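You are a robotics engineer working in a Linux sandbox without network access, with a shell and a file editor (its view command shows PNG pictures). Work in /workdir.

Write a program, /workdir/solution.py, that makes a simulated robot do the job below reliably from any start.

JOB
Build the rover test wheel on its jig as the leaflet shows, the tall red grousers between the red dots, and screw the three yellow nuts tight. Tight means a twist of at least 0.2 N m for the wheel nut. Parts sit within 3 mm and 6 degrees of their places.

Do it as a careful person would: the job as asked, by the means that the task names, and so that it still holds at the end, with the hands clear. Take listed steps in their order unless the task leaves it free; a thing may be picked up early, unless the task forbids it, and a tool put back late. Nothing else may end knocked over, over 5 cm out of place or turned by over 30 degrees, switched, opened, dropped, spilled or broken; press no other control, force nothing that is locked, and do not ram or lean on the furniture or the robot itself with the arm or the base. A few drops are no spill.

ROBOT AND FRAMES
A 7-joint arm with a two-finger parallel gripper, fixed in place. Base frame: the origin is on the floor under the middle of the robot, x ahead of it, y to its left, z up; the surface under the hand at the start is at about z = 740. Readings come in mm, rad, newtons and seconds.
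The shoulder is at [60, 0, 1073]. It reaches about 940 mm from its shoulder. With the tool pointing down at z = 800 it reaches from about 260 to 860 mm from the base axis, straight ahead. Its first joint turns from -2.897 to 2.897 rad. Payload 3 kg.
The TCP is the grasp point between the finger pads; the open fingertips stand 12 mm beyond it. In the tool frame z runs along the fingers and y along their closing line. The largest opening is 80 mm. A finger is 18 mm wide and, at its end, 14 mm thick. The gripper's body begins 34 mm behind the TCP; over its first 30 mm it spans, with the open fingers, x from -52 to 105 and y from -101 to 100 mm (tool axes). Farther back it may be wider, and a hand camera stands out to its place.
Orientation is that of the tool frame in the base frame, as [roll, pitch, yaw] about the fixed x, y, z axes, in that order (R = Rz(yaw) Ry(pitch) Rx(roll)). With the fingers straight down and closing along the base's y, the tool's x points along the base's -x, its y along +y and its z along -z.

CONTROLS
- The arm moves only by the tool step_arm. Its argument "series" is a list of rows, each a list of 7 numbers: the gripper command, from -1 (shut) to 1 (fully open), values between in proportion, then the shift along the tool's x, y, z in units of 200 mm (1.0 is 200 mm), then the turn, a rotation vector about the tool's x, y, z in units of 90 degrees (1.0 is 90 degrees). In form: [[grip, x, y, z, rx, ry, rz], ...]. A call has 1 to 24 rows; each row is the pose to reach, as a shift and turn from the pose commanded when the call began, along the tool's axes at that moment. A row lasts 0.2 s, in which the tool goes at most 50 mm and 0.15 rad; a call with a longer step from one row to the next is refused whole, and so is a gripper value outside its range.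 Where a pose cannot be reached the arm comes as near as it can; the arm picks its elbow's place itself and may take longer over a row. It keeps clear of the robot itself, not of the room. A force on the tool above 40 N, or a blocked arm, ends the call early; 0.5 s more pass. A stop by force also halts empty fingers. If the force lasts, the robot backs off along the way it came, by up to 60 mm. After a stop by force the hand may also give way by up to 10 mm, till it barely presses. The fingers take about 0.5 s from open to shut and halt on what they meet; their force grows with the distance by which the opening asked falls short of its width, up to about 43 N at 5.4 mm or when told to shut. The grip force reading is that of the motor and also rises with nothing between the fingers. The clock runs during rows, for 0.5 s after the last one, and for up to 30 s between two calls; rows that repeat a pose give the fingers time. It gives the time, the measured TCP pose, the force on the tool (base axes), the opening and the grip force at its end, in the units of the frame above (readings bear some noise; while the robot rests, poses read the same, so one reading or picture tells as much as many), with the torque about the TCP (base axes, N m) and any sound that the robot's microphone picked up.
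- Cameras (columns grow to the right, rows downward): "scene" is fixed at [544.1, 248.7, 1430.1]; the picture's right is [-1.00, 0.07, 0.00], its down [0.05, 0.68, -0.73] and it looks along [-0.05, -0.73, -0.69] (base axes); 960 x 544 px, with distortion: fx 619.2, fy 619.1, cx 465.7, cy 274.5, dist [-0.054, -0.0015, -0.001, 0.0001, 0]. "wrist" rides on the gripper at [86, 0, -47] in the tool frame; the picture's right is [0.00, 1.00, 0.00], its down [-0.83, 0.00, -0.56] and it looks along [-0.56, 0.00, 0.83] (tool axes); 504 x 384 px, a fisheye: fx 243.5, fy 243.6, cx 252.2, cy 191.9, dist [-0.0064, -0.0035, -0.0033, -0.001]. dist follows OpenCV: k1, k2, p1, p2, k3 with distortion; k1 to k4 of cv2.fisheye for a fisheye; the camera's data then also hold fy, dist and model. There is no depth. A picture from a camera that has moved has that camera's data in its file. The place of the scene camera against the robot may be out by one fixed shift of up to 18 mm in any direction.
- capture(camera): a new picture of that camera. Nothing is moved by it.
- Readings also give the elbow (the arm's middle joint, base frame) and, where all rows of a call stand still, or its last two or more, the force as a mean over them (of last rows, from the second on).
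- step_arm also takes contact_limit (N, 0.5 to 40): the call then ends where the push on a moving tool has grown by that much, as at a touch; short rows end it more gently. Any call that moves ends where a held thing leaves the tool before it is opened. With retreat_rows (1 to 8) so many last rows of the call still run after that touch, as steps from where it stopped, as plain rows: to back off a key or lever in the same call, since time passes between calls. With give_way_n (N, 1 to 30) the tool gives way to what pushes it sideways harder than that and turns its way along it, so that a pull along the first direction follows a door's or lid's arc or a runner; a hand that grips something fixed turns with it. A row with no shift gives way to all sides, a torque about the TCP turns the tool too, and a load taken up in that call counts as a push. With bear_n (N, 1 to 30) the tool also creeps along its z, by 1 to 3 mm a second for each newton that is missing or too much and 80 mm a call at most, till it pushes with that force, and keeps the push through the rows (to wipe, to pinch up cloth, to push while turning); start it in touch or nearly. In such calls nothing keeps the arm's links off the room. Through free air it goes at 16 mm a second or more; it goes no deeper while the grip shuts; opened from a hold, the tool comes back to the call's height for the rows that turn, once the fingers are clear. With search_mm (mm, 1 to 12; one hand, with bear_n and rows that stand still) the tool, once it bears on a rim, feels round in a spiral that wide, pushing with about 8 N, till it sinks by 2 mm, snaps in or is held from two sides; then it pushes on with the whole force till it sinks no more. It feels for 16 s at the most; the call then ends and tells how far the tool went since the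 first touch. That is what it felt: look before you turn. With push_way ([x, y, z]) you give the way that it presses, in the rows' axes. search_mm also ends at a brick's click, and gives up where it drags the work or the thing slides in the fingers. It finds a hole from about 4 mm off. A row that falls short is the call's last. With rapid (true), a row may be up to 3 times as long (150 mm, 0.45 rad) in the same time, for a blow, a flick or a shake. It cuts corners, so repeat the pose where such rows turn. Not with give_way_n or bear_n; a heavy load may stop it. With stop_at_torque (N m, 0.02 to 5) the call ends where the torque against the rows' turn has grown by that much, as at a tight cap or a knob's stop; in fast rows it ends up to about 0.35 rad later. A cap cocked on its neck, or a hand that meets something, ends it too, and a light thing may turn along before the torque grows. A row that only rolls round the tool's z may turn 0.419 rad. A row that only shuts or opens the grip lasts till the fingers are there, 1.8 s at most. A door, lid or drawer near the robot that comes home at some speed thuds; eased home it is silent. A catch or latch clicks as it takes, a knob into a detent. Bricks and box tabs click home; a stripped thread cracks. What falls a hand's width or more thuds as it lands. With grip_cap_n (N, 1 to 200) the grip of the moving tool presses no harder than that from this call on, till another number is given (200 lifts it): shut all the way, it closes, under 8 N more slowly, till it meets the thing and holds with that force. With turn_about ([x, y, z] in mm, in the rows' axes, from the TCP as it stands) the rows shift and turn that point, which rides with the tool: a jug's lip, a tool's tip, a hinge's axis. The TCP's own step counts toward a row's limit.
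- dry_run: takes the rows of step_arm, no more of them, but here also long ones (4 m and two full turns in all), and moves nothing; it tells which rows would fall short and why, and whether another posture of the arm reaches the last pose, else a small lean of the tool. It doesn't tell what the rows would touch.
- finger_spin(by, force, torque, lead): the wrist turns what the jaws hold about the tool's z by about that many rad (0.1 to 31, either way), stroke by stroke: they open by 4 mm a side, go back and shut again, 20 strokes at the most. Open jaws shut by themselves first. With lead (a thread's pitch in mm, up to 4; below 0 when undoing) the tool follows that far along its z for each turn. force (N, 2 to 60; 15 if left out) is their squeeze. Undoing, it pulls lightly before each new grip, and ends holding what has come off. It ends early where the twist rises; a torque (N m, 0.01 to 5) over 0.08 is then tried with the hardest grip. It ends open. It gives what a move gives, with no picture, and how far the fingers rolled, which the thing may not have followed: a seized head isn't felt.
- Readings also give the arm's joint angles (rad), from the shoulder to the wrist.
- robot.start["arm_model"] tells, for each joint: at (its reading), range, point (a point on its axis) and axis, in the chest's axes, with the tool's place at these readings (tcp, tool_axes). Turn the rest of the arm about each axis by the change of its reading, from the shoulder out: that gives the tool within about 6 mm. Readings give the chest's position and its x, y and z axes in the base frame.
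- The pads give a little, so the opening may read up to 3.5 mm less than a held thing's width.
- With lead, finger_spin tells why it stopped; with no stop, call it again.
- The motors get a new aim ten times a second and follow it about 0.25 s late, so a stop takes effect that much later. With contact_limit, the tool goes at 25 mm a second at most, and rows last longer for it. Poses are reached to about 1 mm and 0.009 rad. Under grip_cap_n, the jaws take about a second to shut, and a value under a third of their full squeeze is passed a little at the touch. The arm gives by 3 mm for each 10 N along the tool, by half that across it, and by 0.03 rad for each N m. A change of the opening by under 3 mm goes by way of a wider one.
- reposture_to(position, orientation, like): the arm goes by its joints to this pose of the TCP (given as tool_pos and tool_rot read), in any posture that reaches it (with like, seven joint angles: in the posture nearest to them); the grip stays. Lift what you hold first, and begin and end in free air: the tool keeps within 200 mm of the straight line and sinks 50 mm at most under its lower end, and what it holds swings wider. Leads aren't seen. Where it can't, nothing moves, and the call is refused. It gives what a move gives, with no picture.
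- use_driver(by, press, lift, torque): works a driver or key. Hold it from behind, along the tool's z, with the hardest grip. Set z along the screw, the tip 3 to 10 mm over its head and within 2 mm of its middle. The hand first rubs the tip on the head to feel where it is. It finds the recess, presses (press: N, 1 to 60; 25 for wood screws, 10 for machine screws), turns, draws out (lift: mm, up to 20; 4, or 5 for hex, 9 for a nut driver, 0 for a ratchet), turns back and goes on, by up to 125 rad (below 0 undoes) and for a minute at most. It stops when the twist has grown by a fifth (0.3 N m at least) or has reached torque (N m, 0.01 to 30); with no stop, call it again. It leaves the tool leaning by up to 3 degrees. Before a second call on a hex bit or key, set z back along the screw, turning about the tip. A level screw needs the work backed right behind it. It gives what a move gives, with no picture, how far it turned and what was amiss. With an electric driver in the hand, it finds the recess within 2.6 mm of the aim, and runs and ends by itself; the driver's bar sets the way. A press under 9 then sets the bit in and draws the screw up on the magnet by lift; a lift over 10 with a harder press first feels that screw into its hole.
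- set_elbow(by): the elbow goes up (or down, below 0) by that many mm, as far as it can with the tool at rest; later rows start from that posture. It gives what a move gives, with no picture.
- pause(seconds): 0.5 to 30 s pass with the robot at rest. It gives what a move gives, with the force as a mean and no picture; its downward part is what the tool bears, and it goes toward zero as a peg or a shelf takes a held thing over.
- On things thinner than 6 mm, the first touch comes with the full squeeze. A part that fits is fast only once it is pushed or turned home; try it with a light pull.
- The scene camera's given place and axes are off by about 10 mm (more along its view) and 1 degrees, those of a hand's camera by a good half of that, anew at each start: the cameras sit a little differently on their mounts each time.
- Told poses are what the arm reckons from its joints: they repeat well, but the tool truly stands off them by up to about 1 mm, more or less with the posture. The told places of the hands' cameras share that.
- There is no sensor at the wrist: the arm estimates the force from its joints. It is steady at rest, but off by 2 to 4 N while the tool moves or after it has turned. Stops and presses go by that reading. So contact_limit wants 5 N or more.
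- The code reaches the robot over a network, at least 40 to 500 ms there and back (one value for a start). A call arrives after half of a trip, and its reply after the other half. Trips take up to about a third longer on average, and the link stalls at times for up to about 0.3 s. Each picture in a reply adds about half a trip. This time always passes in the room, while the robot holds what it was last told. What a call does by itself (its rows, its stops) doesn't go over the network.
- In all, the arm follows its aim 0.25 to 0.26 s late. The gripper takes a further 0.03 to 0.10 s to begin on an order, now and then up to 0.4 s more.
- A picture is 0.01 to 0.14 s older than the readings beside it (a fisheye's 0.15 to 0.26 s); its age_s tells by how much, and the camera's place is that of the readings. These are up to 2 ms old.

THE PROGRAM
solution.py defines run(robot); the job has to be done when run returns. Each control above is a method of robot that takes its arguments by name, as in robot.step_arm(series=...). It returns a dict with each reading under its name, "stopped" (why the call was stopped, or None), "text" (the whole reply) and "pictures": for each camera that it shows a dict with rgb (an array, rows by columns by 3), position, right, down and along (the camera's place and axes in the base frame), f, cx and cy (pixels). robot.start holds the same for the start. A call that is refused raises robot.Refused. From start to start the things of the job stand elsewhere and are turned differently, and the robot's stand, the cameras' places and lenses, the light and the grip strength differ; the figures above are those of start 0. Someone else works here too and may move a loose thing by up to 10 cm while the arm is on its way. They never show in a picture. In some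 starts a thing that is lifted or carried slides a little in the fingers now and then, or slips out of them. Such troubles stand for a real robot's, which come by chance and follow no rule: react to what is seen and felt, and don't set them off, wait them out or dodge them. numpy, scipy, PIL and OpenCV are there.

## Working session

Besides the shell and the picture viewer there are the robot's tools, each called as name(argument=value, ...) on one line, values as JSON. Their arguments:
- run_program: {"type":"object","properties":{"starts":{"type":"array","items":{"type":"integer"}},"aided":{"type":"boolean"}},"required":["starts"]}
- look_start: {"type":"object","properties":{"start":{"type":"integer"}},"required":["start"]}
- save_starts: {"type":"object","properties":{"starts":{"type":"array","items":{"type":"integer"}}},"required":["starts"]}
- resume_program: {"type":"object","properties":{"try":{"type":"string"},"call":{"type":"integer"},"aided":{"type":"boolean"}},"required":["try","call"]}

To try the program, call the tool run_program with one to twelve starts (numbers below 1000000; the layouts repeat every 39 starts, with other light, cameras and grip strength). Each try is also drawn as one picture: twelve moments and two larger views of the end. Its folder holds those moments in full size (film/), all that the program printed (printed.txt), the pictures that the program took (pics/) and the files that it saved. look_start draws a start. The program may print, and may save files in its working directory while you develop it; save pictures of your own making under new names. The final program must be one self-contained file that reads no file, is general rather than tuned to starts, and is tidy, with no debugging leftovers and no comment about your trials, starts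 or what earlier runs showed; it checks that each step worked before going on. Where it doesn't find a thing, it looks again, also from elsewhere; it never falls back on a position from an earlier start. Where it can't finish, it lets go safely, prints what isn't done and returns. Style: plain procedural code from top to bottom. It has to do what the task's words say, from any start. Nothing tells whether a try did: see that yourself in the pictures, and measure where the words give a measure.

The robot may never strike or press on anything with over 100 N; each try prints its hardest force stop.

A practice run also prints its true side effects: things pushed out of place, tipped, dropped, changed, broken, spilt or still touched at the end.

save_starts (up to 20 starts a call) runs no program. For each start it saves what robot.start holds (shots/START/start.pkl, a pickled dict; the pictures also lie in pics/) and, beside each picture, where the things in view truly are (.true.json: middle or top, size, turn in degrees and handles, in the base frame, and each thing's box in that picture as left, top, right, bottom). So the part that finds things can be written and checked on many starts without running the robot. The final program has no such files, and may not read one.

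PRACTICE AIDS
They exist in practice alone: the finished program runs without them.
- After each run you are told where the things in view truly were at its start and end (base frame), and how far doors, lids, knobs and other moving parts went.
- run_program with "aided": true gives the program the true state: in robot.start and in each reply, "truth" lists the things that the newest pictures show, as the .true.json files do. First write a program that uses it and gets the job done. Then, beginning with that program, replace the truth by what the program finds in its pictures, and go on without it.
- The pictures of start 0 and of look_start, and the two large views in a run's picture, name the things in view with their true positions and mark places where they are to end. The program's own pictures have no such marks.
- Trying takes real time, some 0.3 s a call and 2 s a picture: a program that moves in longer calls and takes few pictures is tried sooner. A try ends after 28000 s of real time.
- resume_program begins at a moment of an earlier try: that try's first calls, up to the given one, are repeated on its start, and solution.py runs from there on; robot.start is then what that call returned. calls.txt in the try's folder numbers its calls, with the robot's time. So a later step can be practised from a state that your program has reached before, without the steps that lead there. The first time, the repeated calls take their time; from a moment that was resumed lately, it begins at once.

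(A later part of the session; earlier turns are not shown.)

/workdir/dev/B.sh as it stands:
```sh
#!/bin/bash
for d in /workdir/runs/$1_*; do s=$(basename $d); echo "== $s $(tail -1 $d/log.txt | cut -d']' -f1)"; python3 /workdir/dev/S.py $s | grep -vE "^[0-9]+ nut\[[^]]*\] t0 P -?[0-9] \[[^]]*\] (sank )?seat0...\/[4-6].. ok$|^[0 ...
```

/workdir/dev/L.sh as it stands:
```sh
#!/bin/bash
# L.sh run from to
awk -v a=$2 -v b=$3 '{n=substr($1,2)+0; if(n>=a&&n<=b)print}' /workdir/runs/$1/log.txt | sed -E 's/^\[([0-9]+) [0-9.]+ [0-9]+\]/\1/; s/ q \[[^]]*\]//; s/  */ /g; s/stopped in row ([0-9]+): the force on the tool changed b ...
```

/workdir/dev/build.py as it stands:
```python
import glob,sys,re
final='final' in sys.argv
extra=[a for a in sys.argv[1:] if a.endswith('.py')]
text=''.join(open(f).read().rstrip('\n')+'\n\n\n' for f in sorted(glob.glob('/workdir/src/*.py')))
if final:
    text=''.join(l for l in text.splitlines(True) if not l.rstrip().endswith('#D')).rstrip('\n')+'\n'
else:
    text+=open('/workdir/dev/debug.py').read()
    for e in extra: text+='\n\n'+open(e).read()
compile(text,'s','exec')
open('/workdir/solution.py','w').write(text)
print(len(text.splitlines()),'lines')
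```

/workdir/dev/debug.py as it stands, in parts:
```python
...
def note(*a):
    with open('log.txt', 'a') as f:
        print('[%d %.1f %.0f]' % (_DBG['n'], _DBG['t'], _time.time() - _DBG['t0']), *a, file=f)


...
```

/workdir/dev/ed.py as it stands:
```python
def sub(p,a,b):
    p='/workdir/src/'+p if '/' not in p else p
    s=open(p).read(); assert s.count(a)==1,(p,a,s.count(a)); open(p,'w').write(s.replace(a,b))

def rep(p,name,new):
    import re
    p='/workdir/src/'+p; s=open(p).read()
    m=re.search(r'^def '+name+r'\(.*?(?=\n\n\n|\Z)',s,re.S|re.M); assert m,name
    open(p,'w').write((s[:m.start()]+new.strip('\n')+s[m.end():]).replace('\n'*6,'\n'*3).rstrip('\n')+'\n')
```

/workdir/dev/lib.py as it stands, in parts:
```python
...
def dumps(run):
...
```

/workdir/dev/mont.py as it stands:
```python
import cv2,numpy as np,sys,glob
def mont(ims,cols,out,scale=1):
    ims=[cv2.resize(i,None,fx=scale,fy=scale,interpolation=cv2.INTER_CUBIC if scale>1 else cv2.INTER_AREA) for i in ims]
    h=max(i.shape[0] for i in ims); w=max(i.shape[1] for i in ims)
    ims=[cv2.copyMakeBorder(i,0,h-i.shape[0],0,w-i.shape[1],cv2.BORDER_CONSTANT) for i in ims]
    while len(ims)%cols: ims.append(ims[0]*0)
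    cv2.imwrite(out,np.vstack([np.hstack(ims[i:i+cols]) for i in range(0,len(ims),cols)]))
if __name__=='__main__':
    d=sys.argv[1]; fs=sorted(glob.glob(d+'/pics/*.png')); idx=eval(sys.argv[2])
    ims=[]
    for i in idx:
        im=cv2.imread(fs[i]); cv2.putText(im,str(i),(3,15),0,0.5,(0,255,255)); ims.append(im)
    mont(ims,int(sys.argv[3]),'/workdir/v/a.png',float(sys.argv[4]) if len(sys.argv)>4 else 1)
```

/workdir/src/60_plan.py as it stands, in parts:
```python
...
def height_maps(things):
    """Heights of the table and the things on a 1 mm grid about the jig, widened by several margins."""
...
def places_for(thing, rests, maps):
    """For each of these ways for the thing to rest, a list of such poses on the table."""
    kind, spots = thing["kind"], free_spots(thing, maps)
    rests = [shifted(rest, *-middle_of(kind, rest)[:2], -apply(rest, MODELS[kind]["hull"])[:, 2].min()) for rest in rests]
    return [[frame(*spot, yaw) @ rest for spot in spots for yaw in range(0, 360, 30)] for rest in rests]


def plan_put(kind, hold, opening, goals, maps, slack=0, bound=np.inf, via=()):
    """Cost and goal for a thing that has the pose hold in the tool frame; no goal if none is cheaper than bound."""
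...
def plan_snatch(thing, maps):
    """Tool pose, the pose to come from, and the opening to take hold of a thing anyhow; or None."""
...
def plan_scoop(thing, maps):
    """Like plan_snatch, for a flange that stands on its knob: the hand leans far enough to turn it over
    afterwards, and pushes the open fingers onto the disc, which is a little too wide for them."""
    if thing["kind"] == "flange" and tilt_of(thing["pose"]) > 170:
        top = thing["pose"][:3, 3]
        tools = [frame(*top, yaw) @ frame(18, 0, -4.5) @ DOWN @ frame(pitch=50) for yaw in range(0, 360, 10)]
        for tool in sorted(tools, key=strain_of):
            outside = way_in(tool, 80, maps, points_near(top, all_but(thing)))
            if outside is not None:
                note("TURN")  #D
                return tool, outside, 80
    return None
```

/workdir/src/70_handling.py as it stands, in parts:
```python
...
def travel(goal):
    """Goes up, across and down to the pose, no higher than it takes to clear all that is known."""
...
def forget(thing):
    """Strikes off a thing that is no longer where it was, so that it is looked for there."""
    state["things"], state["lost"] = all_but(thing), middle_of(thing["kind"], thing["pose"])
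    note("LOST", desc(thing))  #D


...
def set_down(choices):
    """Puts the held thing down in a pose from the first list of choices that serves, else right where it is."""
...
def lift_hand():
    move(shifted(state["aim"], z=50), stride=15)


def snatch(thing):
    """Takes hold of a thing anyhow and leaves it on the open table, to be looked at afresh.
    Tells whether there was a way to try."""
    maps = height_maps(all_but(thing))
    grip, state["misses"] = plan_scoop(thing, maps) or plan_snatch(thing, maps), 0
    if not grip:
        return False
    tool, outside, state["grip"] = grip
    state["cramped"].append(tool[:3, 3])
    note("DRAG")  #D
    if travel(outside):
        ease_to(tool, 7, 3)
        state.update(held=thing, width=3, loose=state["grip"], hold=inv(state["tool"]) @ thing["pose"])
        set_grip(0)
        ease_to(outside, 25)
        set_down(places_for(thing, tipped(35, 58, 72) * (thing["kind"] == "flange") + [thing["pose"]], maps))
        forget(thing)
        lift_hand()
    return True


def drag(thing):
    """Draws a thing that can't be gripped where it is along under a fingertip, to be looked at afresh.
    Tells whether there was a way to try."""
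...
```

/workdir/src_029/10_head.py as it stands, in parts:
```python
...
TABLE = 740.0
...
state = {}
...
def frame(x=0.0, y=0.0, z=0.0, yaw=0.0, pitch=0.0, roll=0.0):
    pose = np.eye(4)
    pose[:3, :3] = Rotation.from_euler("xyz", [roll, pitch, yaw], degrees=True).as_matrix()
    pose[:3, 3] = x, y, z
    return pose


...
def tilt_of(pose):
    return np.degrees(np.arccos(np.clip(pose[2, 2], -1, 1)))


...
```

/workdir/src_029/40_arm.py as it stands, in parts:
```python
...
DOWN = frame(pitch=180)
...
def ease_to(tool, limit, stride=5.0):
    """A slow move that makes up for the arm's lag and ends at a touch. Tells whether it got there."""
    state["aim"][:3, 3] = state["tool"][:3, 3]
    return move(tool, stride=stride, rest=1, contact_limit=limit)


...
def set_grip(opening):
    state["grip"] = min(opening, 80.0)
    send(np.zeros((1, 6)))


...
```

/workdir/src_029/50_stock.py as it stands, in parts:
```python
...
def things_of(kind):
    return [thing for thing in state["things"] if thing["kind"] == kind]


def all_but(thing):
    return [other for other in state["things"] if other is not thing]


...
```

```bash
cd /workdir && r=$(ls -t runs | head -1); echo $r; dev/L.sh $r 0 24 130 | grep -vE "TRUE [^h]"
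```

```text
033_start26
0 . [-120.5 564.9 969.9] F [-0.8 -0.9 -1.0] op 80.1 0.0 
0 TURN
0 DRAG
1 . [-220.0 576.7 841.8] F [-0.8 -2.0 -1.2] op 80.1 0.0 
2 . [-219.8 576.1 777.8] F [0.8 0.3 -0.8] op 80.1 0.0 
3 . [-157.7 576.0 761.7] F [-3.6 -1.6 -1.2] op 80.1 0.0 
4 . [-144.2 575.3 758.2] F [-0.7 -0.6 0.4] op 80.1 0.0 
5 . [-144.1 575.3 758.2] F [-0.2 -0.7 0.1] op 78.9 40.5 
6 . [-220.6 575.7 777.1] F [3.2 3.0 -0.7] op 78.9 40.0 
7 . [-201.6 546.0 781.4] F [2.5 0.9 -0.9] op 78.9 40.3 
8 . [-201.7 546.1 781.7] F [2.5 0.9 -1.0] op 78.9 39.9 
9 TRUE hub flange [-183.0 535.0 776.0] yaw 67.0 tilt 180 in tool [ 9.5 0.2 20.4]
9 hold 0.27 [ 0.9 0.2 -1.1 2. ] 0.38 [ 0.9 0.2 -2.6 2.6] *0.83 [ 3.4 0. -0.3 0.1] 0.81 [ 3.6 0.3 -0.6 -0.9] 0.81 [2.2 0.3 1.7 5.9]
10 . [-204.4 547.1 758.2] F [-0.6 -0.1 1.5] op 78.9 40.4 TOUCH r15 
11 . [-204.4 547.1 758.1] F [-0.4 0.1 0.6] op 80.1 0.1 
11 LOST flange [-184.94 536.47 750.48] yaw 150.0 tilt 180.0 q 0.00
12 . [-203.9 546.9 808.5] F [0.2 1.4 -2.2] op 80.1 0.1 
13 . [-192.9 542.8 926.4] F [0.6 0.7 0.9] op 80.1 0.1 
14 . [-187.6 540.2 926.8] F [1.6 0.0 0.6] op 80.1 0.0 
15 . [-187.5 540.2 926.7] F [1.7 -0.1 0.7] op 80.1 0.0 
16 TRUE hub flange [-186.0 538.0 752.0] yaw 68.0 tilt 180 in tool [ -1.1 -0.4 174.7]
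17 . [-184.5 534.5 927.0] F [0.0 1.3 1.6] op 80.1 0.1 
18 . [-184.0 533.0 926.9] F [0.7 0.0 0.3] op 80.1 0.0 
19 . [-184.0 532.9 926.9] F [1.0 -0.1 0.4] op 80.1 0.0 
21 . [-189.6 534.6 926.1] F [2.3 -1.1 0.2] op 80.1 0.1 
22 . [-189.6 534.6 926.1] F [2.1 -0.9 0.1] op 80.1 0.0 
```

```bash
cd /workdir && python3 - <<'EOF'
exec(open('dev/ed.py').read())
rep('70_handling.py','snatch','''
def snatch(thing):
    """Takes hold of a thing anyhow and leaves it on the open table, to be looked at afresh; a flange that
    stood on its knob is tipped over its edge there. Tells whether there was a way to try."""
    maps = height_maps(all_but(thing))
    scoop, state["misses"] = plan_scoop(thing, maps), 0
    grip = scoop or plan_snatch(thing, maps)
    if not grip:
        return False
    tool, outside, state["grip"] = grip
    state["cramped"].append(tool[:3, 3])
    note("DRAG")  #D
    if travel(outside):
        ease_to(tool, 7, 3)
        state.update(held=thing, width=3, loose=state["grip"], hold=inv(state["tool"]) @ thing["pose"])
        set_grip(0)
        ease_to(outside, 25)
        turned = [DOWN @ frame(pitch=lean) @ state["hold"] for lean in (-65, -58) if scoop]
        set_down(places_for(thing, turned + [thing["pose"]], maps))
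        forget(thing)
        lift_hand()
    return True
''')
sub('60_plan.py','frame(18, 0, -4.5)','frame(20, 0, -4.5)')
EOF
python3 dev/build.py dev/x_res.py
```

```text
1745 lines
```

resume_program(try="031_start26", call=93, aided=true)

```text
start 26: the program ran to its end; ended at 281 s after 26 calls; force stops 0; side effects: none; picture: runs/034_start26/film.png
truly, at the start (base frame, mm): hub flange middle [6.0, 761.0, 752.0], turned 67.0 degrees; slotted rim middle [-64.0, 433.0, 765.0], turned -116.0 degrees; tall grouser middle [248.0, 604.0, 768.0], turned 104.0 degrees; low grouser middle [199.0, 586.0, 768.0], turned 104.0 degrees; low grouser middle [300.0, 611.0, 768.0], turned 104.0 degrees; tall grouser middle [282.0, 682.0, 768.0], turned 104.0 degrees; low grouser middle [182.0, 651.0, 768.0], turned 104.0 degrees; low grouser middle [233.0, 664.0, 768.0], turned 104.0 degrees; tall grouser middle [165.0, 721.0, 768.0], turned 104.0 degrees; low grouser middle [216.0, 729.0, 768.0], turned 104.0 degrees; low grouser middle [267.0, 741.0, 768.0], turned 104.0 degrees; keeper disc middle [-196.0, 677.0, 748.0], turned -120.0 degrees; wheel nut middle [228.0, 518.0, 759.0], turned -170.0 degrees; wheel nut middle [266.0, 530.0, 759.0], turned -166.0 degrees; wheel nut middle [320.0, 543.0, 759.0], turned -166.0 degrees; sample tin middle [405.0, 552.0, 757.0], turned 7.0 degrees
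truly, at the end (base frame, mm): hub flange middle [-146.0, 549.0, 752.0], turned 107.0 degrees; slotted rim middle [-64.0, 433.0, 765.0], turned -116.0 degrees; tall grouser middle [248.0, 604.0, 768.0], turned 104.0 degrees; low grouser middle [199.0, 586.0, 768.0], turned 104.0 degrees; low grouser middle [300.0, 611.0, 768.0], turned 104.0 degrees; tall grouser middle [282.0, 682.0, 768.0], turned 104.0 degrees; low grouser middle [182.0, 651.0, 768.0], turned 104.0 degrees; low grouser middle [233.0, 664.0, 768.0], turned 104.0 degrees; tall grouser middle [165.0, 721.0, 768.0], turned 104.0 degrees; low grouser middle [216.0, 729.0, 768.0], turned 104.0 degrees; low grouser middle [267.0, 741.0, 768.0], turned 104.0 degrees; keeper disc middle [-196.0, 677.0, 748.0], turned -120.0 degrees; wheel nut middle [228.0, 518.0, 759.0], turned -170.0 degrees; wheel nut middle [266.0, 530.0, 759.0], turned -166.0 degrees; wheel nut middle [320.0, 543.0, 759.0], turned -166.0 degrees; folded orange t-shirt middle [-498.0, 776.0, 769.0], turned 1.0 degrees
```

```bash
cd /workdir && r=$(ls -t runs | head -1); echo $r; dev/L.sh $r 0 18 130 | grep -vE "TRUE [^h]"
```

```text
034_start26
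0 . [-120.5 564.9 969.9] F [-0.8 -0.9 -1.0] op 80.1 0.0 
0 TURN
0 DRAG
1 . [-222.4 576.0 841.8] F [0.0 -1.7 -1.1] op 80.1 0.0 
2 . [-222.7 576.0 777.5] F [0.4 0.6 -0.4] op 80.1 0.0 
3 . [-159.1 575.6 762.6] F [-3.2 -2.2 -1.6] op 80.1 0.1 
4 . [-144.8 575.9 758.6] F [0.0 -0.1 0.7] op 80.1 0.1 
5 . [-144.7 575.9 758.6] F [0.4 -0.3 0.8] op 78.6 40.8 
6 . [-222.8 575.4 777.3] F [3.3 1.7 -1.1] op 78.6 40.4 
7 . [-174.1 543.2 822.9] F [2.6 2.6 0.4] op 78.6 40.3 
8 . [-174.3 543.1 822.6] F [2.6 2.7 0.2] op 78.6 39.9 
9 TRUE hub flange [-185.0 537.0 805.0] yaw 117.0 tilt 72 in tool [ 8.4 0. 19.8]
9 hold *0.81 [-1. -0.1 2.3 1.4] 0.81 [-0.2 -0.1 3.2 -1. ] 0.82 [-0.5 -0. 2.8 0. ] 0.82 [-0.2 -0. 3.2 -1.1] 0.77 [-2.3 0. 0.8 6.4]
10 . [-173.2 542.6 805.5] F [0.4 -0.6 -0.8] op 78.6 40.4 
11 . [-173.2 542.6 805.6] F [0.5 -0.8 0.3] op 80.1 0.1 
11 LOST flange [-184.94 536.47 781.7 ] yaw 29.0 tilt 72.1 q 0.00
12 . [-172.5 543.2 855.6] F [-0.1 -1.6 -1.0] op 80.1 0.2 
13 . [-183.3 540.7 957.9] F [1.1 -2.2 -0.1] op 80.1 0.0 
14 . [-187.6 540.1 958.0] F [1.6 -1.6 0.5] op 80.1 0.0 
15 . [-187.6 540.1 958.0] F [1.6 -1.6 0.7] op 80.1 0.1 
16 TRUE hub flange [-146.0 549.0 752.0] yaw 107.0 tilt 0 in tool [-11.8 40.3 206.1]
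17 . [-184.9 533.0 958.6] F [0.6 -1.2 -1.6] op 80.1 0.1 
18 . [-183.9 532.2 957.7] F [0.5 -1.3 0.2] op 80.1 0.1 
```

```bash
cd /workdir/dev && cat > t37.py <<'EOF'
from lib import *
import lib
lib.can_reach=lambda *a: True
lib.note=lambda *a: None
rng=np.random.default_rng(0)
for run in (sorted(glob.glob('/workdir/runs/027_*'))+sorted(glob.glob('/workdir/runs/029_*')))[int(sys.argv[1])::2]:
    run=run.split('/')[-1]
    D=dumps(run); n=min(k for k in D if 'ground' in D[k]); state.update(D[n])
    th=things_of('flange')[0]; maps=height_maps(all_but(th)); out=[]
    th['pose']=frame(*th['pose'][:2,3],TABLE+22.5,pitch=180)
    for k in range(5):
        scoop=plan_scoop(th,maps); grip=scoop or plan_snatch(th,maps)
        if not grip: out.append('none'); break
        tool=grip[0]; state['cramped'].append(tool[:3,3]); hold=inv(tool)@th['pose']
        turned=[DOWN@frame(pitch=l)@hold for l in (-65,-58) if scoop]
        for goals in places_for(th,turned+[th['pose']],maps):
            goal=plan_put('flange',hold,80,goals,maps,slack=3)[1]
            if goal is not None: break
        out.append(('scoop' if scoop else 'snatch')+('-%d'%tilt_of(goal) if goal is not None else '-x'))
        if goal is not None:
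            th['pose']=goal
            if tilt_of(goal)<80: break
    print(run,out)
EOF
python3 t37.py 0 > /tmp/a0 & python3 t37.py 1 > /tmp/a1; wait; cat /tmp/a0 /tmp/a1
```

```text
027_start12 ['scoop-72']
027_start28 ['snatch-180', 'scoop-72']
027_start30 ['snatch-180', 'scoop-72']
027_start35 ['snatch-180', 'scoop-71']
027_start38 ['snatch-180', 'scoop-72']
029_start10 ['snatch-180', 'scoop-72']
029_start15 ['scoop-72']
029_start2 ['scoop-72']
029_start33 ['scoop-72']
027_start26 ['scoop-72']
027_start29 ['snatch-180', 'scoop-72']
027_start31 ['scoop-72']
027_start37 ['scoop-72']
027_start5 ['snatch-180', 'scoop-72']
029_start13 ['none']
029_start18 ['scoop-71']
029_start20 ['snatch-180', 'snatch-180', 'scoop-71']
029_start8 ['none']
```

```bash
cd /workdir && python3 dev/build.py
```

```text
1736 lines
```

run_program(starts=[40,41,42,43,45,46,47,48,49,50,52,53], aided=true)

```text
start 40: the program ran to its end; ended at 1262 s after 578 calls; force stops 0; side effects: none; picture: runs/035_start40/film.png
truly, at the start (base frame, mm): hub flange middle [610.0, 564.0, 752.0], turned 41.0 degrees; slotted rim middle [271.0, 321.0, 765.0], turned -58.0 degrees; tall grouser middle [660.0, 325.0, 768.0], turned 57.0 degrees; low grouser middle [613.0, 349.0, 768.0], turned 57.0 degrees; low grouser middle [700.0, 291.0, 768.0], turned 57.0 degrees; tall grouser middle [740.0, 352.0, 768.0], turned 57.0 degrees; low grouser middle [650.0, 405.0, 768.0], turned 57.0 degrees; low grouser middle [693.0, 376.0, 768.0], turned 57.0 degrees; tall grouser middle [690.0, 465.0, 768.0], turned 57.0 degrees; low grouser middle [730.0, 432.0, 768.0], turned 57.0 degrees; low grouser middle [774.0, 403.0, 768.0], turned 57.0 degrees; keeper disc middle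 [380.0, 562.0, 748.0], turned -109.0 degrees; wheel nut middle [566.0, 314.0, 759.0], turned 68.0 degrees; wheel nut middle [618.0, 261.0, 759.0], turned 147.0 degrees; wheel nut middle [664.0, 231.0, 759.0], turned 147.0 degrees; parts board middle [675.0, 349.0, 748.0], turned -33.0 degrees
truly, at the end (base frame, mm): slotted rim middle [511.0, 461.0, 803.0], turned -45.0 degrees; tall grouser middle [446.0, 478.0, 805.0], turned 165.0 degrees; low grouser middle [476.0, 511.0, 805.0], turned 125.0 degrees; low grouser middle [561.0, 426.0, 805.0], turned -35.0 degrees; tall grouser middle [528.0, 396.0, 805.0], turned -75.0 degrees; low grouser middle [517.0, 523.0, 805.0], turned 84.0 degrees; low grouser middle [455.0, 435.0, 805.0], turned -155.0 degrees; tall grouser middle [558.0, 508.0, 805.0], turned 45.0 degrees; low grouser middle [572.0, 466.0, 805.0], turned 5.0 degrees; low grouser middle [485.0, 405.0, 805.0], turned -115.0 degrees; keeper disc middle [511.0, 461.0, 836.0], turned -45.0 degrees; wheel nut middle [533.0, 484.0, 845.0], turned 85.0 degrees; wheel nut middle [480.0, 469.0, 845.0], turned -3.0 degrees; wheel nut middle [519.0, 430.0, 845.0], turned -31.0 degrees; wheel leaflet middle [724.0, 674.0, 873.0], turned -45.0 degrees; parts board middle [676.0, 349.0, 748.0], turned -33.0 degrees
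The wheel is built and its three nuts are tight.

start 41: the program ran to its end; ended at 900 s after 498 calls; force stops 0; side effects: none; picture: runs/035_start41/film.png
truly, at the start (base frame, mm): hub flange middle [557.0, 599.0, 752.0], turned -126.0 degrees; slotted rim middle [360.0, 365.0, 765.0], turned 67.0 degrees; tall grouser middle [588.0, 309.0, 768.0], turned 50.0 degrees; low grouser middle [544.0, 338.0, 768.0], turned 50.0 degrees; low grouser middle [624.0, 271.0, 768.0], turned 50.0 degrees; tall grouser middle [671.0, 326.0, 768.0], turned 50.0 degrees; low grouser middle [588.0, 389.0, 768.0], turned 50.0 degrees; low grouser middle [627.0, 356.0, 768.0], turned 50.0 degrees; tall grouser middle [634.0, 445.0, 768.0], turned 50.0 degrees; low grouser middle [671.0, 407.0, 768.0], turned 50.0 degrees; low grouser middle [710.0, 373.0, 768.0], turned 50.0 degrees; keeper disc middle [362.0, 677.0, 748.0], turned 10.0 degrees; wheel nut middle [496.0, 286.0, 759.0], turned 140.0 degrees; wheel nut middle [538.0, 250.0, 759.0], turned 140.0 degrees; wheel nut middle [576.0, 227.0, 759.0], turned 150.0 degrees; parts board middle [606.0, 331.0, 748.0], turned -40.0 degrees
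truly, at the end (base frame, mm): slotted rim middle [475.0, 497.0, 803.0], turned -165.0 degrees; tall grouser middle [410.0, 515.0, 805.0], turned 165.0 degrees; low grouser middle [526.0, 462.0, 805.0], turned -37.0 degrees; low grouser middle [419.0, 471.0, 805.0], turned -154.0 degrees; tall grouser middle [493.0, 432.0, 805.0], turned -75.0 degrees; low grouser middle [449.0, 441.0, 805.0], turned -115.0 degrees; low grouser middle [537.0, 502.0, 805.0], turned 5.0 degrees; tall grouser middle [523.0, 544.0, 805.0], turned 45.0 degrees; low grouser middle [481.0, 559.0, 805.0], turned 85.0 degrees; low grouser middle [440.0, 547.0, 805.0], turned 125.0 degrees; keeper disc middle [475.0, 496.0, 836.0], turned -44.0 degrees; wheel nut middle [498.0, 519.0, 845.0], turned 169.0 degrees; wheel nut middle [483.0, 465.0, 845.0], turned -60.0 degrees; wheel nut middle [444.0, 505.0, 845.0], turned 63.0 degrees; wheel leaflet middle [689.0, 710.0, 873.0], turned -45.0 degrees; parts board middle [606.0, 331.0, 748.0], turned -40.0 degrees
The wheel is built and its three nuts are tight.

start 42: the program ran to its end; ended at 1320 s after 577 calls; force stops 0; side effects: none; picture: runs/035_start42/film.png
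truly, at the start (base frame, mm): hub flange middle [-2.0, 481.0, 752.0], turned -156.0 degrees; slotted rim middle [-208.0, 538.0, 765.0], turned -161.0 degrees; tall grouser middle [180.0, 595.0, 768.0], turned 84.0 degrees; low grouser middle [127.0, 594.0, 768.0], turned 84.0 degrees; low grouser middle [231.0, 584.0, 768.0], turned 84.0 degrees; tall grouser middle [238.0, 656.0, 768.0], turned 84.0 degrees; low grouser middle [134.0, 661.0, 768.0], turned 84.0 degrees; low grouser middle [186.0, 656.0, 768.0], turned 84.0 degrees; tall grouser middle [141.0, 733.0, 768.0], turned 84.0 degrees; low grouser middle [192.0, 723.0, 768.0], turned 84.0 degrees; low grouser middle [244.0, 718.0, 768.0], turned 84.0 degrees; keeper disc middle [-268.0, 698.0, 748.0], turned 78.0 degrees; wheel nut middle [98.0, 529.0, 759.0], turned 30.0 degrees; wheel nut middle [161.0, 505.0, 759.0], turned 9.0 degrees; wheel nut middle [227.0, 514.0, 759.0], turned 174.0 degrees
truly, at the end (base frame, mm): slotted rim middle [-14.0, 637.0, 803.0], turned 1.0 degrees; tall grouser middle [-72.0, 603.0, 805.0], turned -149.0 degrees; low grouser middle [47.0, 648.0, 805.0], turned 11.0 degrees; tall grouser middle [44.0, 604.0, 805.0], turned -29.0 degrees; low grouser middle [8.0, 579.0, 805.0], turned -69.0 degrees; low grouser middle [24.0, 685.0, 805.0], turned 51.0 degrees; tall grouser middle [-15.0, 704.0, 805.0], turned 91.0 degrees; low grouser middle [-34.0, 579.0, 805.0], turned -110.0 degrees; low grouser middle [-75.0, 646.0, 805.0], turned 171.0 degrees; keeper disc middle [-15.0, 637.0, 836.0], turned 0.0 degrees; wheel nut middle [-15.0, 669.0, 845.0], turned -171.0 degrees; wheel nut middle [-42.0, 621.0, 845.0], turned -41.0 degrees; wheel nut middle [13.0, 621.0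, 845.0], turned 26.0 degrees; wheel leaflet middle [49.0, 910.0, 873.0], turned 5.0 degrees; parts board middle [183.0, 623.0, 748.0], turned -6.0 degrees
The wheel is built and its three nuts are tight.

start 43: the program ran to its end; ended at 893 s after 469 calls; force stops 0; side effects: none; picture: runs/035_start43/film.png
truly, at the start (base frame, mm): hub flange middle [782.0, 136.0, 752.0], turned -71.0 degrees; slotted rim middle [458.0, 164.0, 765.0], turned -96.0 degrees; tall grouser middle [511.0, -93.0, 768.0], turned 0.0 degrees; low grouser middle [506.0, -41.0, 768.0], turned 0.0 degrees; low grouser middle [506.0, -145.0, 768.0], turned 0.0 degrees; tall grouser middle [579.0, -145.0, 768.0], turned 0.0 degrees; low grouser middle [573.0, -41.0, 768.0], turned 0.0 degrees; low grouser middle [573.0, -93.0, 768.0], turned 0.0 degrees; tall grouser middle [645.0, -40.0, 768.0], turned 0.0 degrees; low grouser middle [640.0, -92.0, 768.0], turned 0.0 degrees; low grouser middle [640.0, -144.0, 768.0], turned 0.0 degrees; keeper disc middle [628.0, 322.0, 748.0], turned 82.0 degrees; wheel nut middle [435.0, -39.0, 759.0], turned 90.0 degrees; wheel nut middle [454.0, -83.0, 759.0], turned 128.0 degrees; wheel nut middle [436.0, -149.0, 759.0], turned 90.0 degrees; parts board middle [540.0, -93.0, 748.0], turned -90.0 degrees
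truly, at the end (base frame, mm): slotted rim middle [637.0, 115.0, 803.0], turned -89.0 degrees; tall grouser middle [705.0, 116.0, 805.0], turned 1.0 degrees; low grouser middle [647.0, 176.0, 805.0], turned 81.0 degrees; low grouser middle [580.0, 94.0, 805.0], turned -159.0 degrees; tall grouser middle [605.0, 56.0, 805.0], turned -119.0 degrees; low grouser middle [649.0, 55.0, 805.0], turned -79.0 degrees; tall grouser middle [603.0, 173.0, 805.0], turned 121.0 degrees; low grouser middle [580.0, 136.0, 805.0], turned 161.0 degrees; low grouser middle [685.0, 77.0, 805.0], turned -40.0 degrees; keeper disc middle [637.0, 115.0, 836.0], turned -90.0 degrees; wheel nut middle [669.0, 115.0, 845.0], turned 49.0 degrees; wheel nut middle [621.0, 143.0, 845.0], turned 115.0 degrees; wheel nut middle [621.0, 87.0, 845.0], turned 84.0 degrees; wheel leaflet middle [945.0, 99.0, 873.0], turned -90.0 degrees; parts board middle [540.0, -93.0, 748.0], turned -90.0 degrees
The wheel is built and its three nuts are tight.

start 45: the program ran to its end; ended at 1012 s after 466 calls; force stops 0; side effects: none; picture: runs/035_start45/film.png
truly, at the start (base frame, mm): hub flange middle [776.0, 65.0, 752.0], turned 100.0 degrees; slotted rim middle [469.0, 41.0, 765.0], turned 120.0 degrees; tall grouser middle [515.0, -160.0, 768.0], turned 1.0 degrees; low grouser middle [509.0, -108.0, 768.0], turned 1.0 degrees; low grouser middle [510.0, -212.0, 768.0], turned 1.0 degrees; tall grouser middle [583.0, -211.0, 768.0], turned 1.0 degrees; low grouser middle [576.0, -107.0, 768.0], turned 1.0 degrees; low grouser middle [577.0, -159.0, 768.0], turned 1.0 degrees; tall grouser middle [649.0, -107.0, 768.0], turned 1.0 degrees; low grouser middle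 [644.0, -159.0, 768.0], turned 1.0 degrees; low grouser middle [644.0, -211.0, 768.0], turned 1.0 degrees; keeper disc middle [716.0, 247.0, 748.0], turned 24.0 degrees; wheel nut middle [438.0, -106.0, 759.0], turned 91.0 degrees; wheel nut middle [439.0, -161.0, 759.0], turned 91.0 degrees; wheel nut middle [439.0, -216.0, 759.0], turned 91.0 degrees; parts board middle [544.0, -160.0, 748.0], turned -89.0 degrees
truly, at the end (base frame, mm): slotted rim middle [637.0, 65.0, 803.0], turned 149.0 degrees; tall grouser middle [605.0, 124.0, 805.0], turned 119.0 degrees; low grouser middle [647.0, 5.0, 805.0], turned -81.0 degrees; low grouser middle [579.0, 45.0, 805.0], turned -161.0 degrees; tall grouser middle [603.0, 7.0, 805.0], turned -121.0 degrees; low grouser middle [685.0, 105.0, 805.0], turned 39.0 degrees; low grouser middle [580.0, 87.0, 805.0], turned 159.0 degrees; tall grouser middle [705.0, 65.0, 805.0], turned -1.0 degrees; low grouser middle [684.0, 25.0, 805.0], turned -41.0 degrees; low grouser middle [648.0, 125.0, 805.0], turned 79.0 degrees; keeper disc middle [636.0, 65.0, 836.0], turned -90.0 degrees; wheel nut middle [621.0, 93.0, 845.0], turned 87.0 degrees; wheel nut middle [669.0, 65.0, 845.0], turned -68.0 degrees; wheel nut middle [621.0, 37.0, 845.0], turned 18.0 degrees; wheel leaflet middle [950.0, 38.0, 873.0], turned -90.0 degrees; parts board middle [544.0, -160.0, 748.0], turned -89.0 degrees
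The wheel is built and its three nuts are tight.

start 46: the program ran to its end; ended at 1256 s after 517 calls; force stops 0; side effects: none; picture: runs/035_start46/film.png
truly, at the start (base frame, mm): hub flange middle [750.0, 268.0, 752.0], turned 142.0 degrees; slotted rim middle [479.0, 347.0, 765.0], turned 163.0 degrees; tall grouser middle [570.0, 26.0, 768.0], turned -11.0 degrees; low grouser middle [575.0, 78.0, 768.0], turned -11.0 degrees; low grouser middle [555.0, -24.0, 768.0], turned -11.0 degrees; tall grouser middle [626.0, -37.0, 768.0], turned -11.0 degrees; low grouser middle [640.0, 66.0, 768.0], turned -11.0 degrees; low grouser middle [630.0, 15.0, 768.0], turned -11.0 degrees; tall grouser middle [712.0, 52.0, 768.0], turned -11.0 degrees; low grouser middle [696.0, 2.0, 768.0], turned -11.0 degrees; low grouser middle [686.0, -49.0, 768.0], turned -11.0 degrees; keeper disc middle [743.0, 426.0, 748.0], turned -101.0 degrees; wheel nut middle [506.0, 95.0, 759.0], turned 79.0 degrees; wheel nut middle [478.0, 34.0, 759.0], turned -28.0 degrees; wheel nut middle [485.0, -13.0, 759.0], turned 79.0 degrees
truly, at the end (base frame, mm): slotted rim middle [638.0, 215.0, 803.0], turned 150.0 degrees; tall grouser middle [604.0, 273.0, 805.0], turned 120.0 degrees; low grouser middle [685.0, 175.0, 805.0], turned -41.0 degrees; low grouser middle [580.0, 236.0, 805.0], turned 160.0 degrees; tall grouser middle [604.0, 156.0, 805.0], turned -120.0 degrees; low grouser middle [648.0, 154.0, 805.0], turned -80.0 degrees; low grouser middle [685.0, 254.0, 805.0], turned 40.0 degrees; tall grouser middle [705.0, 214.0, 805.0], turned 0.0 degrees; low grouser middle [580.0, 194.0, 805.0], turned -160.0 degrees; keeper disc middle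 [637.0, 215.0, 836.0], turned 30.0 degrees; wheel nut middle [669.0, 215.0, 845.0], turned 158.0 degrees; wheel nut middle [621.0, 243.0, 845.0], turned 168.0 degrees; wheel nut middle [621.0, 187.0, 845.0], turned -114.0 degrees; wheel leaflet middle [944.0, 304.0, 873.0], turned -88.0 degrees; parts board middle [598.0, 21.0, 748.0], turned -101.0 degrees
The wheel is built and its three nuts are tight.

start 47: the program ran to its end; ended at 932 s after 477 calls; force stops 0; side effects: none; picture: runs/035_start47/film.png
truly, at the start (base frame, mm): hub flange middle [556.0, 669.0, 752.0], turned 63.0 degrees; slotted rim middle [375.0, 401.0, 765.0], turned 44.0 degrees; tall grouser middle [595.0, 365.0, 768.0], turned 46.0 degrees; low grouser middle [553.0, 397.0, 768.0], turned 46.0 degrees; low grouser middle [628.0, 325.0, 768.0], turned 46.0 degrees; tall grouser middle [678.0, 378.0, 768.0], turned 46.0 degrees; low grouser middle [599.0, 446.0, 768.0], turned 46.0 degrees; low grouser middle [637.0, 410.0, 768.0], turned 46.0 degrees; tall grouser middle [649.0, 498.0, 768.0], turned 46.0 degrees; low grouser middle [683.0, 458.0, 768.0], turned 46.0 degrees; low grouser middle [721.0, 422.0, 768.0], turned 46.0 degrees; keeper disc middle [412.0, 763.0, 748.0], turned -157.0 degrees; wheel nut middle [484.0, 348.0, 759.0], turned 136.0 degrees; wheel nut middle [542.0, 310.0, 759.0], turned 136.0 degrees; wheel nut middle [582.0, 272.0, 759.0], turned 136.0 degrees; sample tin middle [677.0, 245.0, 757.0], turned -38.0 degrees
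truly, at the end (base frame, mm): slotted rim middle [475.0, 566.0, 803.0], turned 75.0 degrees; tall grouser middle [523.0, 614.0, 805.0], turned 45.0 degrees; low grouser middle [449.0, 510.0, 805.0], turned -115.0 degrees; low grouser middle [526.0, 531.0, 805.0], turned -35.0 degrees; tall grouser middle [493.0, 501.0, 805.0], turned -75.0 degrees; low grouser middle [481.0, 628.0, 805.0], turned 85.0 degrees; low grouser middle [440.0, 617.0, 805.0], turned 125.0 degrees; tall grouser middle [410.0, 584.0, 805.0], turned 165.0 degrees; low grouser middle [537.0, 572.0, 805.0], turned 5.0 degrees; low grouser middle [420.0, 540.0, 805.0], turned -155.0 degrees; keeper disc middle [476.0, 566.0, 836.0], turned -165.0 degrees; wheel nut middle [444.0, 575.0, 845.0], turned 10.0 degrees; wheel nut middle [498.0, 590.0, 845.0], turned 8.0 degrees; wheel nut middle [483.0, 536.0, 845.0], turned 26.0 degrees; wheel leaflet middle [694.0, 790.0, 873.0], turned -44.0 degrees; parts board middle [614.0, 386.0, 748.0], turned -44.0 degrees
The wheel is built and its three nuts are tight.

start 48: the program ran to its end; ended at 1007 s after 465 calls; force stops 0; side effects: none; picture: runs/035_start48/film.png
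truly, at the start (base frame, mm): hub flange middle [549.0, 618.0, 752.0], turned 49.0 degrees; slotted rim middle [199.0, 503.0, 765.0], turned 29.0 degrees; tall grouser middle [579.0, 358.0, 768.0], turned 38.0 degrees; low grouser middle [543.0, 396.0, 768.0], turned 38.0 degrees; low grouser middle [607.0, 313.0, 768.0], turned 38.0 degrees; tall grouser middle [664.0, 357.0, 768.0], turned 38.0 degrees; low grouser middle [596.0, 436.0, 768.0], turned 38.0 degrees; low grouser middle [628.0, 395.0, 768.0], turned 38.0 degrees; tall grouser middle [654.0, 481.0, 768.0], turned 38.0 degrees; low grouser middle [681.0, 436.0, 768.0], turned 38.0 degrees; low grouser middle [713.0, 395.0, 768.0], turned 38.0 degrees; keeper disc middle [276.0, 681.0, 748.0], turned -16.0 degrees; wheel nut middle [489.0, 364.0, 759.0], turned 154.0 degrees; wheel nut middle [519.0, 311.0, 759.0], turned 128.0 degrees; wheel nut middle [552.0, 268.0, 759.0], turned 128.0 degrees; sample tin middle [641.0, 210.0, 757.0], turned -38.0 degrees
truly, at the end (base frame, mm): slotted rim middle [439.0, 532.0, 803.0], turned -165.0 degrees; tall grouser middle [487.0, 580.0, 805.0], turned 45.0 degrees; low grouser middle [384.0, 506.0, 805.0], turned -154.0 degrees; low grouser middle [500.0, 538.0, 805.0], turned 6.0 degrees; tall grouser middle [457.0, 467.0, 805.0], turned -75.0 degrees; low grouser middle [403.0, 582.0, 805.0], turned 125.0 degrees; low grouser middle [444.0, 593.0, 805.0], turned 86.0 degrees; tall grouser middle [374.0, 549.0, 805.0], turned 165.0 degrees; low grouser middle [490.0, 497.0, 805.0], turned -35.0 degrees; low grouser middle [414.0, 476.0, 805.0], turned -114.0 degrees; keeper disc middle [440.0, 532.0, 836.0], turned -165.0 degrees; wheel nut middle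 [462.0, 554.0, 845.0], turned 149.0 degrees; wheel nut middle [409.0, 540.0, 845.0], turned 24.0 degrees; wheel nut middle [448.0, 501.0, 845.0], turned -33.0 degrees; wheel leaflet middle [653.0, 745.0, 873.0], turned -45.0 degrees; parts board middle [602.0, 375.0, 748.0], turned -52.0 degrees
The wheel is built and its three nuts are tight.

start 49: the program ran to its end; ended at 991 s after 543 calls; force stops 0; side effects: none; picture: runs/035_start49/film.png
truly, at the start (base frame, mm): hub flange middle [30.0, 776.0, 752.0], turned 12.0 degrees; slotted rim middle [-21.0, 449.0, 765.0], turned -38.0 degrees; tall grouser middle [188.0, 627.0, 768.0], turned 84.0 degrees; low grouser middle [135.0, 626.0, 768.0], turned 84.0 degrees; low grouser middle [239.0, 616.0, 768.0], turned 84.0 degrees; tall grouser middle [246.0, 688.0, 768.0], turned 84.0 degrees; low grouser middle [142.0, 693.0, 768.0], turned 84.0 degrees; low grouser middle [194.0, 688.0, 768.0], turned 84.0 degrees; tall grouser middle [149.0, 765.0, 768.0], turned 84.0 degrees; low grouser middle [200.0, 754.0, 768.0], turned 84.0 degrees; low grouser middle [252.0, 749.0, 768.0], turned 84.0 degrees; keeper disc middle [-164.0, 710.0, 748.0], turned 0.0 degrees; wheel nut middle [125.0, 556.0, 759.0], turned 174.0 degrees; wheel nut middle [184.0, 570.0, 759.0], turned 31.0 degrees; wheel nut middle [235.0, 545.0, 759.0], turned 174.0 degrees
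truly, at the end (base frame, mm): slotted rim middle [-15.0, 637.0, 803.0], turned 1.0 degrees; tall grouser middle [-16.0, 704.0, 805.0], turned 91.0 degrees; low grouser middle [-36.0, 579.0, 805.0], turned -111.0 degrees; low grouser middle [-76.0, 647.0, 805.0], turned 170.0 degrees; tall grouser middle [44.0, 604.0, 805.0], turned -29.0 degrees; low grouser middle [45.0, 648.0, 805.0], turned 10.0 degrees; low grouser middle [24.0, 685.0, 805.0], turned 52.0 degrees; tall grouser middle [-73.0, 603.0, 805.0], turned -149.0 degrees; low grouser middle [-55.0, 683.0, 805.0], turned 130.0 degrees; low grouser middle [6.0, 579.0, 805.0], turned -70.0 degrees; keeper disc middle [-15.0, 636.0, 836.0], turned -120.0 degrees; wheel nut middle [-15.0, 669.0, 845.0], turned 45.0 degrees; wheel nut middle [-43.0, 621.0, 845.0], turned 106.0 degrees; wheel nut middle [13.0, 621.0, 845.0], turned 68.0 degrees; wheel leaflet middle [-24.0, 944.0, 873.0], turned 1.0 degrees; parts board middle [190.0, 655.0, 748.0], turned -6.0 degrees
The wheel is built and its three nuts are tight.

start 50: the program ran to its end; ended at 1015 s after 488 calls; force stops 0; side effects: none; picture: runs/035_start50/film.png
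truly, at the start (base frame, mm): hub flange middle [602.0, 204.0, 752.0], turned 177.0 degrees; slotted rim middle [465.0, 293.0, 765.0], turned -158.0 degrees; tall grouser middle [587.0, -143.0, 768.0], turned -10.0 degrees; low grouser middle [591.0, -91.0, 768.0], turned -10.0 degrees; low grouser middle [573.0, -193.0, 768.0], turned -10.0 degrees; tall grouser middle [645.0, -205.0, 768.0], turned -10.0 degrees; low grouser middle [657.0, -102.0, 768.0], turned -10.0 degrees; low grouser middle [648.0, -153.0, 768.0], turned -10.0 degrees; tall grouser middle [728.0, -114.0, 768.0], turned -10.0 degrees; low grouser middle [714.0, -164.0, 768.0], turned -10.0 degrees; low grouser middle [706.0, -215.0, 768.0], turned -10.0 degrees; keeper disc middle [747.0, 225.0, 748.0], turned -165.0 degrees; wheel nut middle [521.0, -76.0, 759.0], turned 80.0 degrees; wheel nut middle [517.0, -145.0, 759.0], turned -112.0 degrees; wheel nut middle [503.0, -184.0, 759.0], turned 80.0 degrees; sample tin middle [552.0, -305.0, 757.0], turned -83.0 degrees
truly, at the end (base frame, mm): slotted rim middle [637.0, 66.0, 803.0], turned 151.0 degrees; tall grouser middle [603.0, 124.0, 805.0], turned 121.0 degrees; low grouser middle [580.0, 44.0, 805.0], turned -159.0 degrees; low grouser middle [684.0, 106.0, 805.0], turned 41.0 degrees; tall grouser middle [605.0, 7.0, 805.0], turned -119.0 degrees; low grouser middle [649.0, 5.0, 805.0], turned -79.0 degrees; low grouser middle [685.0, 27.0, 805.0], turned -40.0 degrees; tall grouser middle [705.0, 67.0, 805.0], turned 1.0 degrees; low grouser middle [580.0, 86.0, 805.0], turned 161.0 degrees; keeper disc middle [637.0, 66.0, 836.0], turned 30.0 degrees; wheel nut middle [621.0, 93.0, 845.0], turned 90.0 degrees; wheel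 nut middle [669.0, 65.0, 845.0], turned 51.0 degrees; wheel nut middle [621.0, 38.0, 845.0], turned 56.0 degrees; wheel leaflet middle [941.0, 58.0, 873.0], turned -90.0 degrees; parts board middle [616.0, -147.0, 748.0], turned -100.0 degrees
The wheel is built and its three nuts are tight.

start 52: the program ran to its end; ended at 1049 s after 523 calls; force stops 0; side effects: none; picture: runs/035_start52/film.png
truly, at the start (base frame, mm): hub flange middle [602.0, 637.0, 752.0], turned -40.0 degrees; slotted rim middle [334.0, 428.0, 765.0], turned 134.0 degrees; tall grouser middle [633.0, 341.0, 768.0], turned 46.0 degrees; low grouser middle [591.0, 373.0, 768.0], turned 46.0 degrees; low grouser middle [667.0, 301.0, 768.0], turned 46.0 degrees; tall grouser middle [717.0, 354.0, 768.0], turned 46.0 degrees; low grouser middle [638.0, 422.0, 768.0], turned 46.0 degrees; low grouser middle [675.0, 386.0, 768.0], turned 46.0 degrees; tall grouser middle [688.0, 474.0, 768.0], turned 46.0 degrees; low grouser middle [722.0, 434.0, 768.0], turned 46.0 degrees; low grouser middle [759.0, 398.0, 768.0], turned 46.0 degrees; keeper disc middle [401.0, 740.0, 748.0], turned -67.0 degrees; wheel nut middle [540.0, 324.0, 759.0], turned 136.0 degrees; wheel nut middle [567.0, 277.0, 759.0], turned 46.0 degrees; wheel nut middle [620.0, 248.0, 759.0], turned 136.0 degrees; sample tin middle [712.0, 210.0, 757.0], turned -38.0 degrees
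truly, at the end (base frame, mm): slotted rim middle [510.0, 531.0, 803.0], turned 75.0 degrees; tall grouser middle [445.0, 549.0, 805.0], turned 165.0 degrees; low grouser middle [515.0, 593.0, 805.0], turned 86.0 degrees; low grouser middle [484.0, 476.0, 805.0], turned -115.0 degrees; tall grouser middle [527.0, 466.0, 805.0], turned -75.0 degrees; low grouser middle [560.0, 496.0, 805.0], turned -35.0 degrees; low grouser middle [571.0, 536.0, 805.0], turned 5.0 degrees; tall grouser middle [557.0, 579.0, 805.0], turned 45.0 degrees; low grouser middle [454.0, 506.0, 805.0], turned -155.0 degrees; low grouser middle [475.0, 582.0, 805.0], turned 125.0 degrees; keeper disc middle [510.0, 531.0, 836.0], turned -165.0 degrees; wheel nut middle [533.0, 554.0, 845.0], turned 93.0 degrees; wheel nut middle [480.0, 540.0, 845.0], turned -41.0 degrees; wheel nut middle [519.0, 501.0, 845.0], turned -14.0 degrees; wheel leaflet middle [756.0, 720.0, 873.0], turned -45.0 degrees; parts board middle [653.0, 362.0, 748.0], turned -44.0 degrees
The wheel is built and its three nuts are tight.

start 53: the program ran to its end; ended at 1174 s after 579 calls; force stops 0; side effects: none; picture: runs/035_start53/film.png
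truly, at the start (base frame, mm): hub flange middle [58.0, 559.0, 752.0], turned 120.0 degrees; slotted rim middle [-96.0, 606.0, 765.0], turned -5.0 degrees; tall grouser middle [270.0, 559.0, 768.0], turned 83.0 degrees; low grouser middle [217.0, 560.0, 768.0], turned 83.0 degrees; low grouser middle [320.0, 548.0, 768.0], turned 83.0 degrees; tall grouser middle [329.0, 620.0, 768.0], turned 83.0 degrees; low grouser middle [225.0, 627.0, 768.0], turned 83.0 degrees; low grouser middle [277.0, 620.0, 768.0], turned 83.0 degrees; tall grouser middle [234.0, 699.0, 768.0], turned 83.0 degrees; low grouser middle [285.0, 687.0, 768.0], turned 83.0 degrees; low grouser middle [337.0, 681.0, 768.0], turned 83.0 degrees; keeper disc middle [-74.0, 783.0, 748.0], turned -164.0 degrees; wheel nut middle [210.0, 476.0, 759.0], turned -144.0 degrees; wheel nut middle [267.0, 472.0, 759.0], turned 140.0 degrees; wheel nut middle [315.0, 477.0, 759.0], turned 173.0 degrees
truly, at the end (base frame, mm): slotted rim middle [85.0, 686.0, 803.0], turned 0.0 degrees; tall grouser middle [85.0, 754.0, 805.0], turned 90.0 degrees; low grouser middle [105.0, 629.0, 805.0], turned -70.0 degrees; low grouser middle [64.0, 629.0, 805.0], turned -110.0 degrees; tall grouser middle [143.0, 653.0, 805.0], turned -30.0 degrees; low grouser middle [45.0, 734.0, 805.0], turned 130.0 degrees; low grouser middle [145.0, 697.0, 805.0], turned 10.0 degrees; tall grouser middle [27.0, 652.0, 805.0], turned -150.0 degrees; low grouser middle [124.0, 734.0, 805.0], turned 51.0 degrees; low grouser middle [24.0, 697.0, 805.0], turned 170.0 degrees; keeper disc middle [86.0, 688.0, 836.0], turned -120.0 degrees; wheel nut middle [85.0, 719.0, 845.0], turned 45.0 degrees; wheel nut middle [58.0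, 671.0, 845.0], turned 53.0 degrees; wheel nut middle [113.0, 671.0, 845.0], turned -172.0 degrees; wheel leaflet middle [86.0, 997.0, 873.0], turned 0.0 degrees; parts board middle [273.0, 588.0, 748.0], turned -7.0 degrees
The wheel is built and its three nuts are tight.
```

```bash
cd /workdir; dev/B.sh 035 220 2>/dev/null | head -90
```

```text
== 035_start40 [535 1261.7 2272
22 flange[608 565 750] t0 P 3 [28 40 -5 -23 692] SLIP31 LOST T:hub [588 540 752] t0 leads0.83 close[588 541 751] t0 p-1 q0.88
75 rim[271 321 765] t0 P -0 [17 30 0 74 348] hold 0.13 *0.76[-0 0 6 0] 0.33 0.77 0.76 ok
95 tall[688 467 767] t0 P 1 [3 16 -5 -28 688] seat0.49/1.9
209 low[729 433 767] t0 P 2 [3 16 -10 -24 694] seat0.35/-0.4
248 low[773 405 767] t0 P 7 [3 16 -15 -19 705] SLIP257 LOST T:low [809 428 750] t90 leads0.49 close[809 428 749] t90 p9 q0.60
278 low[809 428 749] t90 P- P 18 [26 38 -30 -17 700]
294 low[310 402 762] t180 P 2 [3 16 0 103 386] T:low [310 402 762] t180 ok
plain 7
== 035_start41 [463 899.6 1680
40 rim[361 364 764] t0 P -0 [17 30 0 -95 429] SLIP49 LOST T:slot[352 431 765] t0 leads0.79 close[352 430 764] t0 p0 q0.80
254 keeper[362 675 748] t0 P -0 [25 38 0 106 661] hold 0.21 *0.73[0 0 5 -0] 0.76 0.73 0.73 ok
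plain 11
== 035_start42 [539 1318.8 2205
41 rim[-207 537 765] t0 P -0 [17 30 0 -81 489] SLIP50 LOST T:slot[-224 544 765] t0 leads0.84 close[-224 544 765] t0 p-0 q0.81
150 low[134 662 767] t0 P 5 [26 38 0 -136 583] conf0.47/0.35 ok
263 keeper[-268 697 748] t0 P -0 [25 38 -0 5 691] SLIP272 LOST T:keep[-237 691 748] t0 leads0.88 close[-236 692 748] t0 p-0 q0.87
424 nut[228 515 759] t0 P -0 [25 38 0 60 463] SLIP433 LOST T:whee[164 547 759] t0 leads0.71 close[164 547 759] t0 p-0 q0.58
plain 9
== 035_start43 [436 892.2 1592
plain 12
== 035_start45 [434 1010.9 1813
133 low[509 -107 768] t0 P -0 [3 16 0 -38 392] seat0.39/-0.4
151 low[643 -159 767] t0 P -0 [3 16 0 -32 533] seat0.38/-0.1
208 low[510 -212 768] t0 P 1 [3 16 -0 -24 427] sank seat0.33/-0.5
plain 8
== 035_start46 [480 1255.7 2242
22 flange[749 269 751] t0 P 2 [28 40 0 -77 660] conf0.45/0.04 LOST leads0.76 close[776 316 751] t1 p-1 q0.76
142 low[640 66 768] t0 P 5 [26 38 -0 28 502] hold *0.38[0 0 0 -3] 0.39 0.43 0.45 0.46 ok
plain 11
== 035_start47 [443 931.5 1616
plain 10
== 035_start48 [434 1006.5 1735
plain 12
== 035_start49 [505 990.3 1766
97 tall[246 688 767] t0 P 3 [3 16 0 -38 634] SLIP106 LOST T:tall[98 618 763] t103 leads0.68 close[97 618 762] t78 p-77 q0.67
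126 tall[97 618 762] t78 P- P 14 [3 16 -15 28 519]
141 tall[-75 456 762] t0 P 3 [3 16 0 55 397] T:tall[-76 457 762] t180 ok
plain 11
== 035_start50 [455 1014.9 1854
249 nut[521 -77 759] t0 P -0 [25 38 0 -114 391] sank seat0.13/7.0 ok
plain 12
== 035_start52 [486 1049.2 1978
42 rim[334 427 765] t0 P -0 [17 30 -0 30 477] conf0.46/0.02 LOST leads0.77 close[344 502 765] t0 p0 q0.77
88 tall[688 472 767] t0 P 1 [3 16 -5 -38 691] seat0.39/-5.8 ok
plain 10
== 035_start53 [542 1174.0 2039
77 tall[270 559 767] t0 P -0 [3 16 0 -34 520] seat0.41/5.7 ok
105 tall[330 620 767] t0 P 2 [3 16 -0 -31 598] seat0.40/5.7 ok
153 low[218 561 767] t0 P 0 [3 16 0 -39 511] SLIP163 LOST T:low [199 606 768] t0 leads0.48 close[199 606 768] t0 p-0 q0.53
183 low[199 606 768] t0 P 5 [26 38 0 38 539] conf0.54/0.38 hold 0.25 *0.37[-0 -0 4 -0] 0.43 0.38 0.37 sank ok
241 low[337 681 767] t0 P -0 [3 16 0 -32 662] hold *0.37[0 -0 0 0] 0.44 0.41 0.53 0.64 BLOCKED hold 0.32 *0.40[-0 -0 -5 -2] 0.39 0.42 0.63 sank BLOCKED hold 0.26 0.30 0.30 0.47 *0.61[4 0 16 -44] sank ok
298 keeper[-72 783 748] t0 P 2 [25 38 -5 -42 698] SLIP308 LOST T:keep[-76 783 748] t0 leads0.83 close[-76 783 747] t0 p-0 q0.81
plain 7
```

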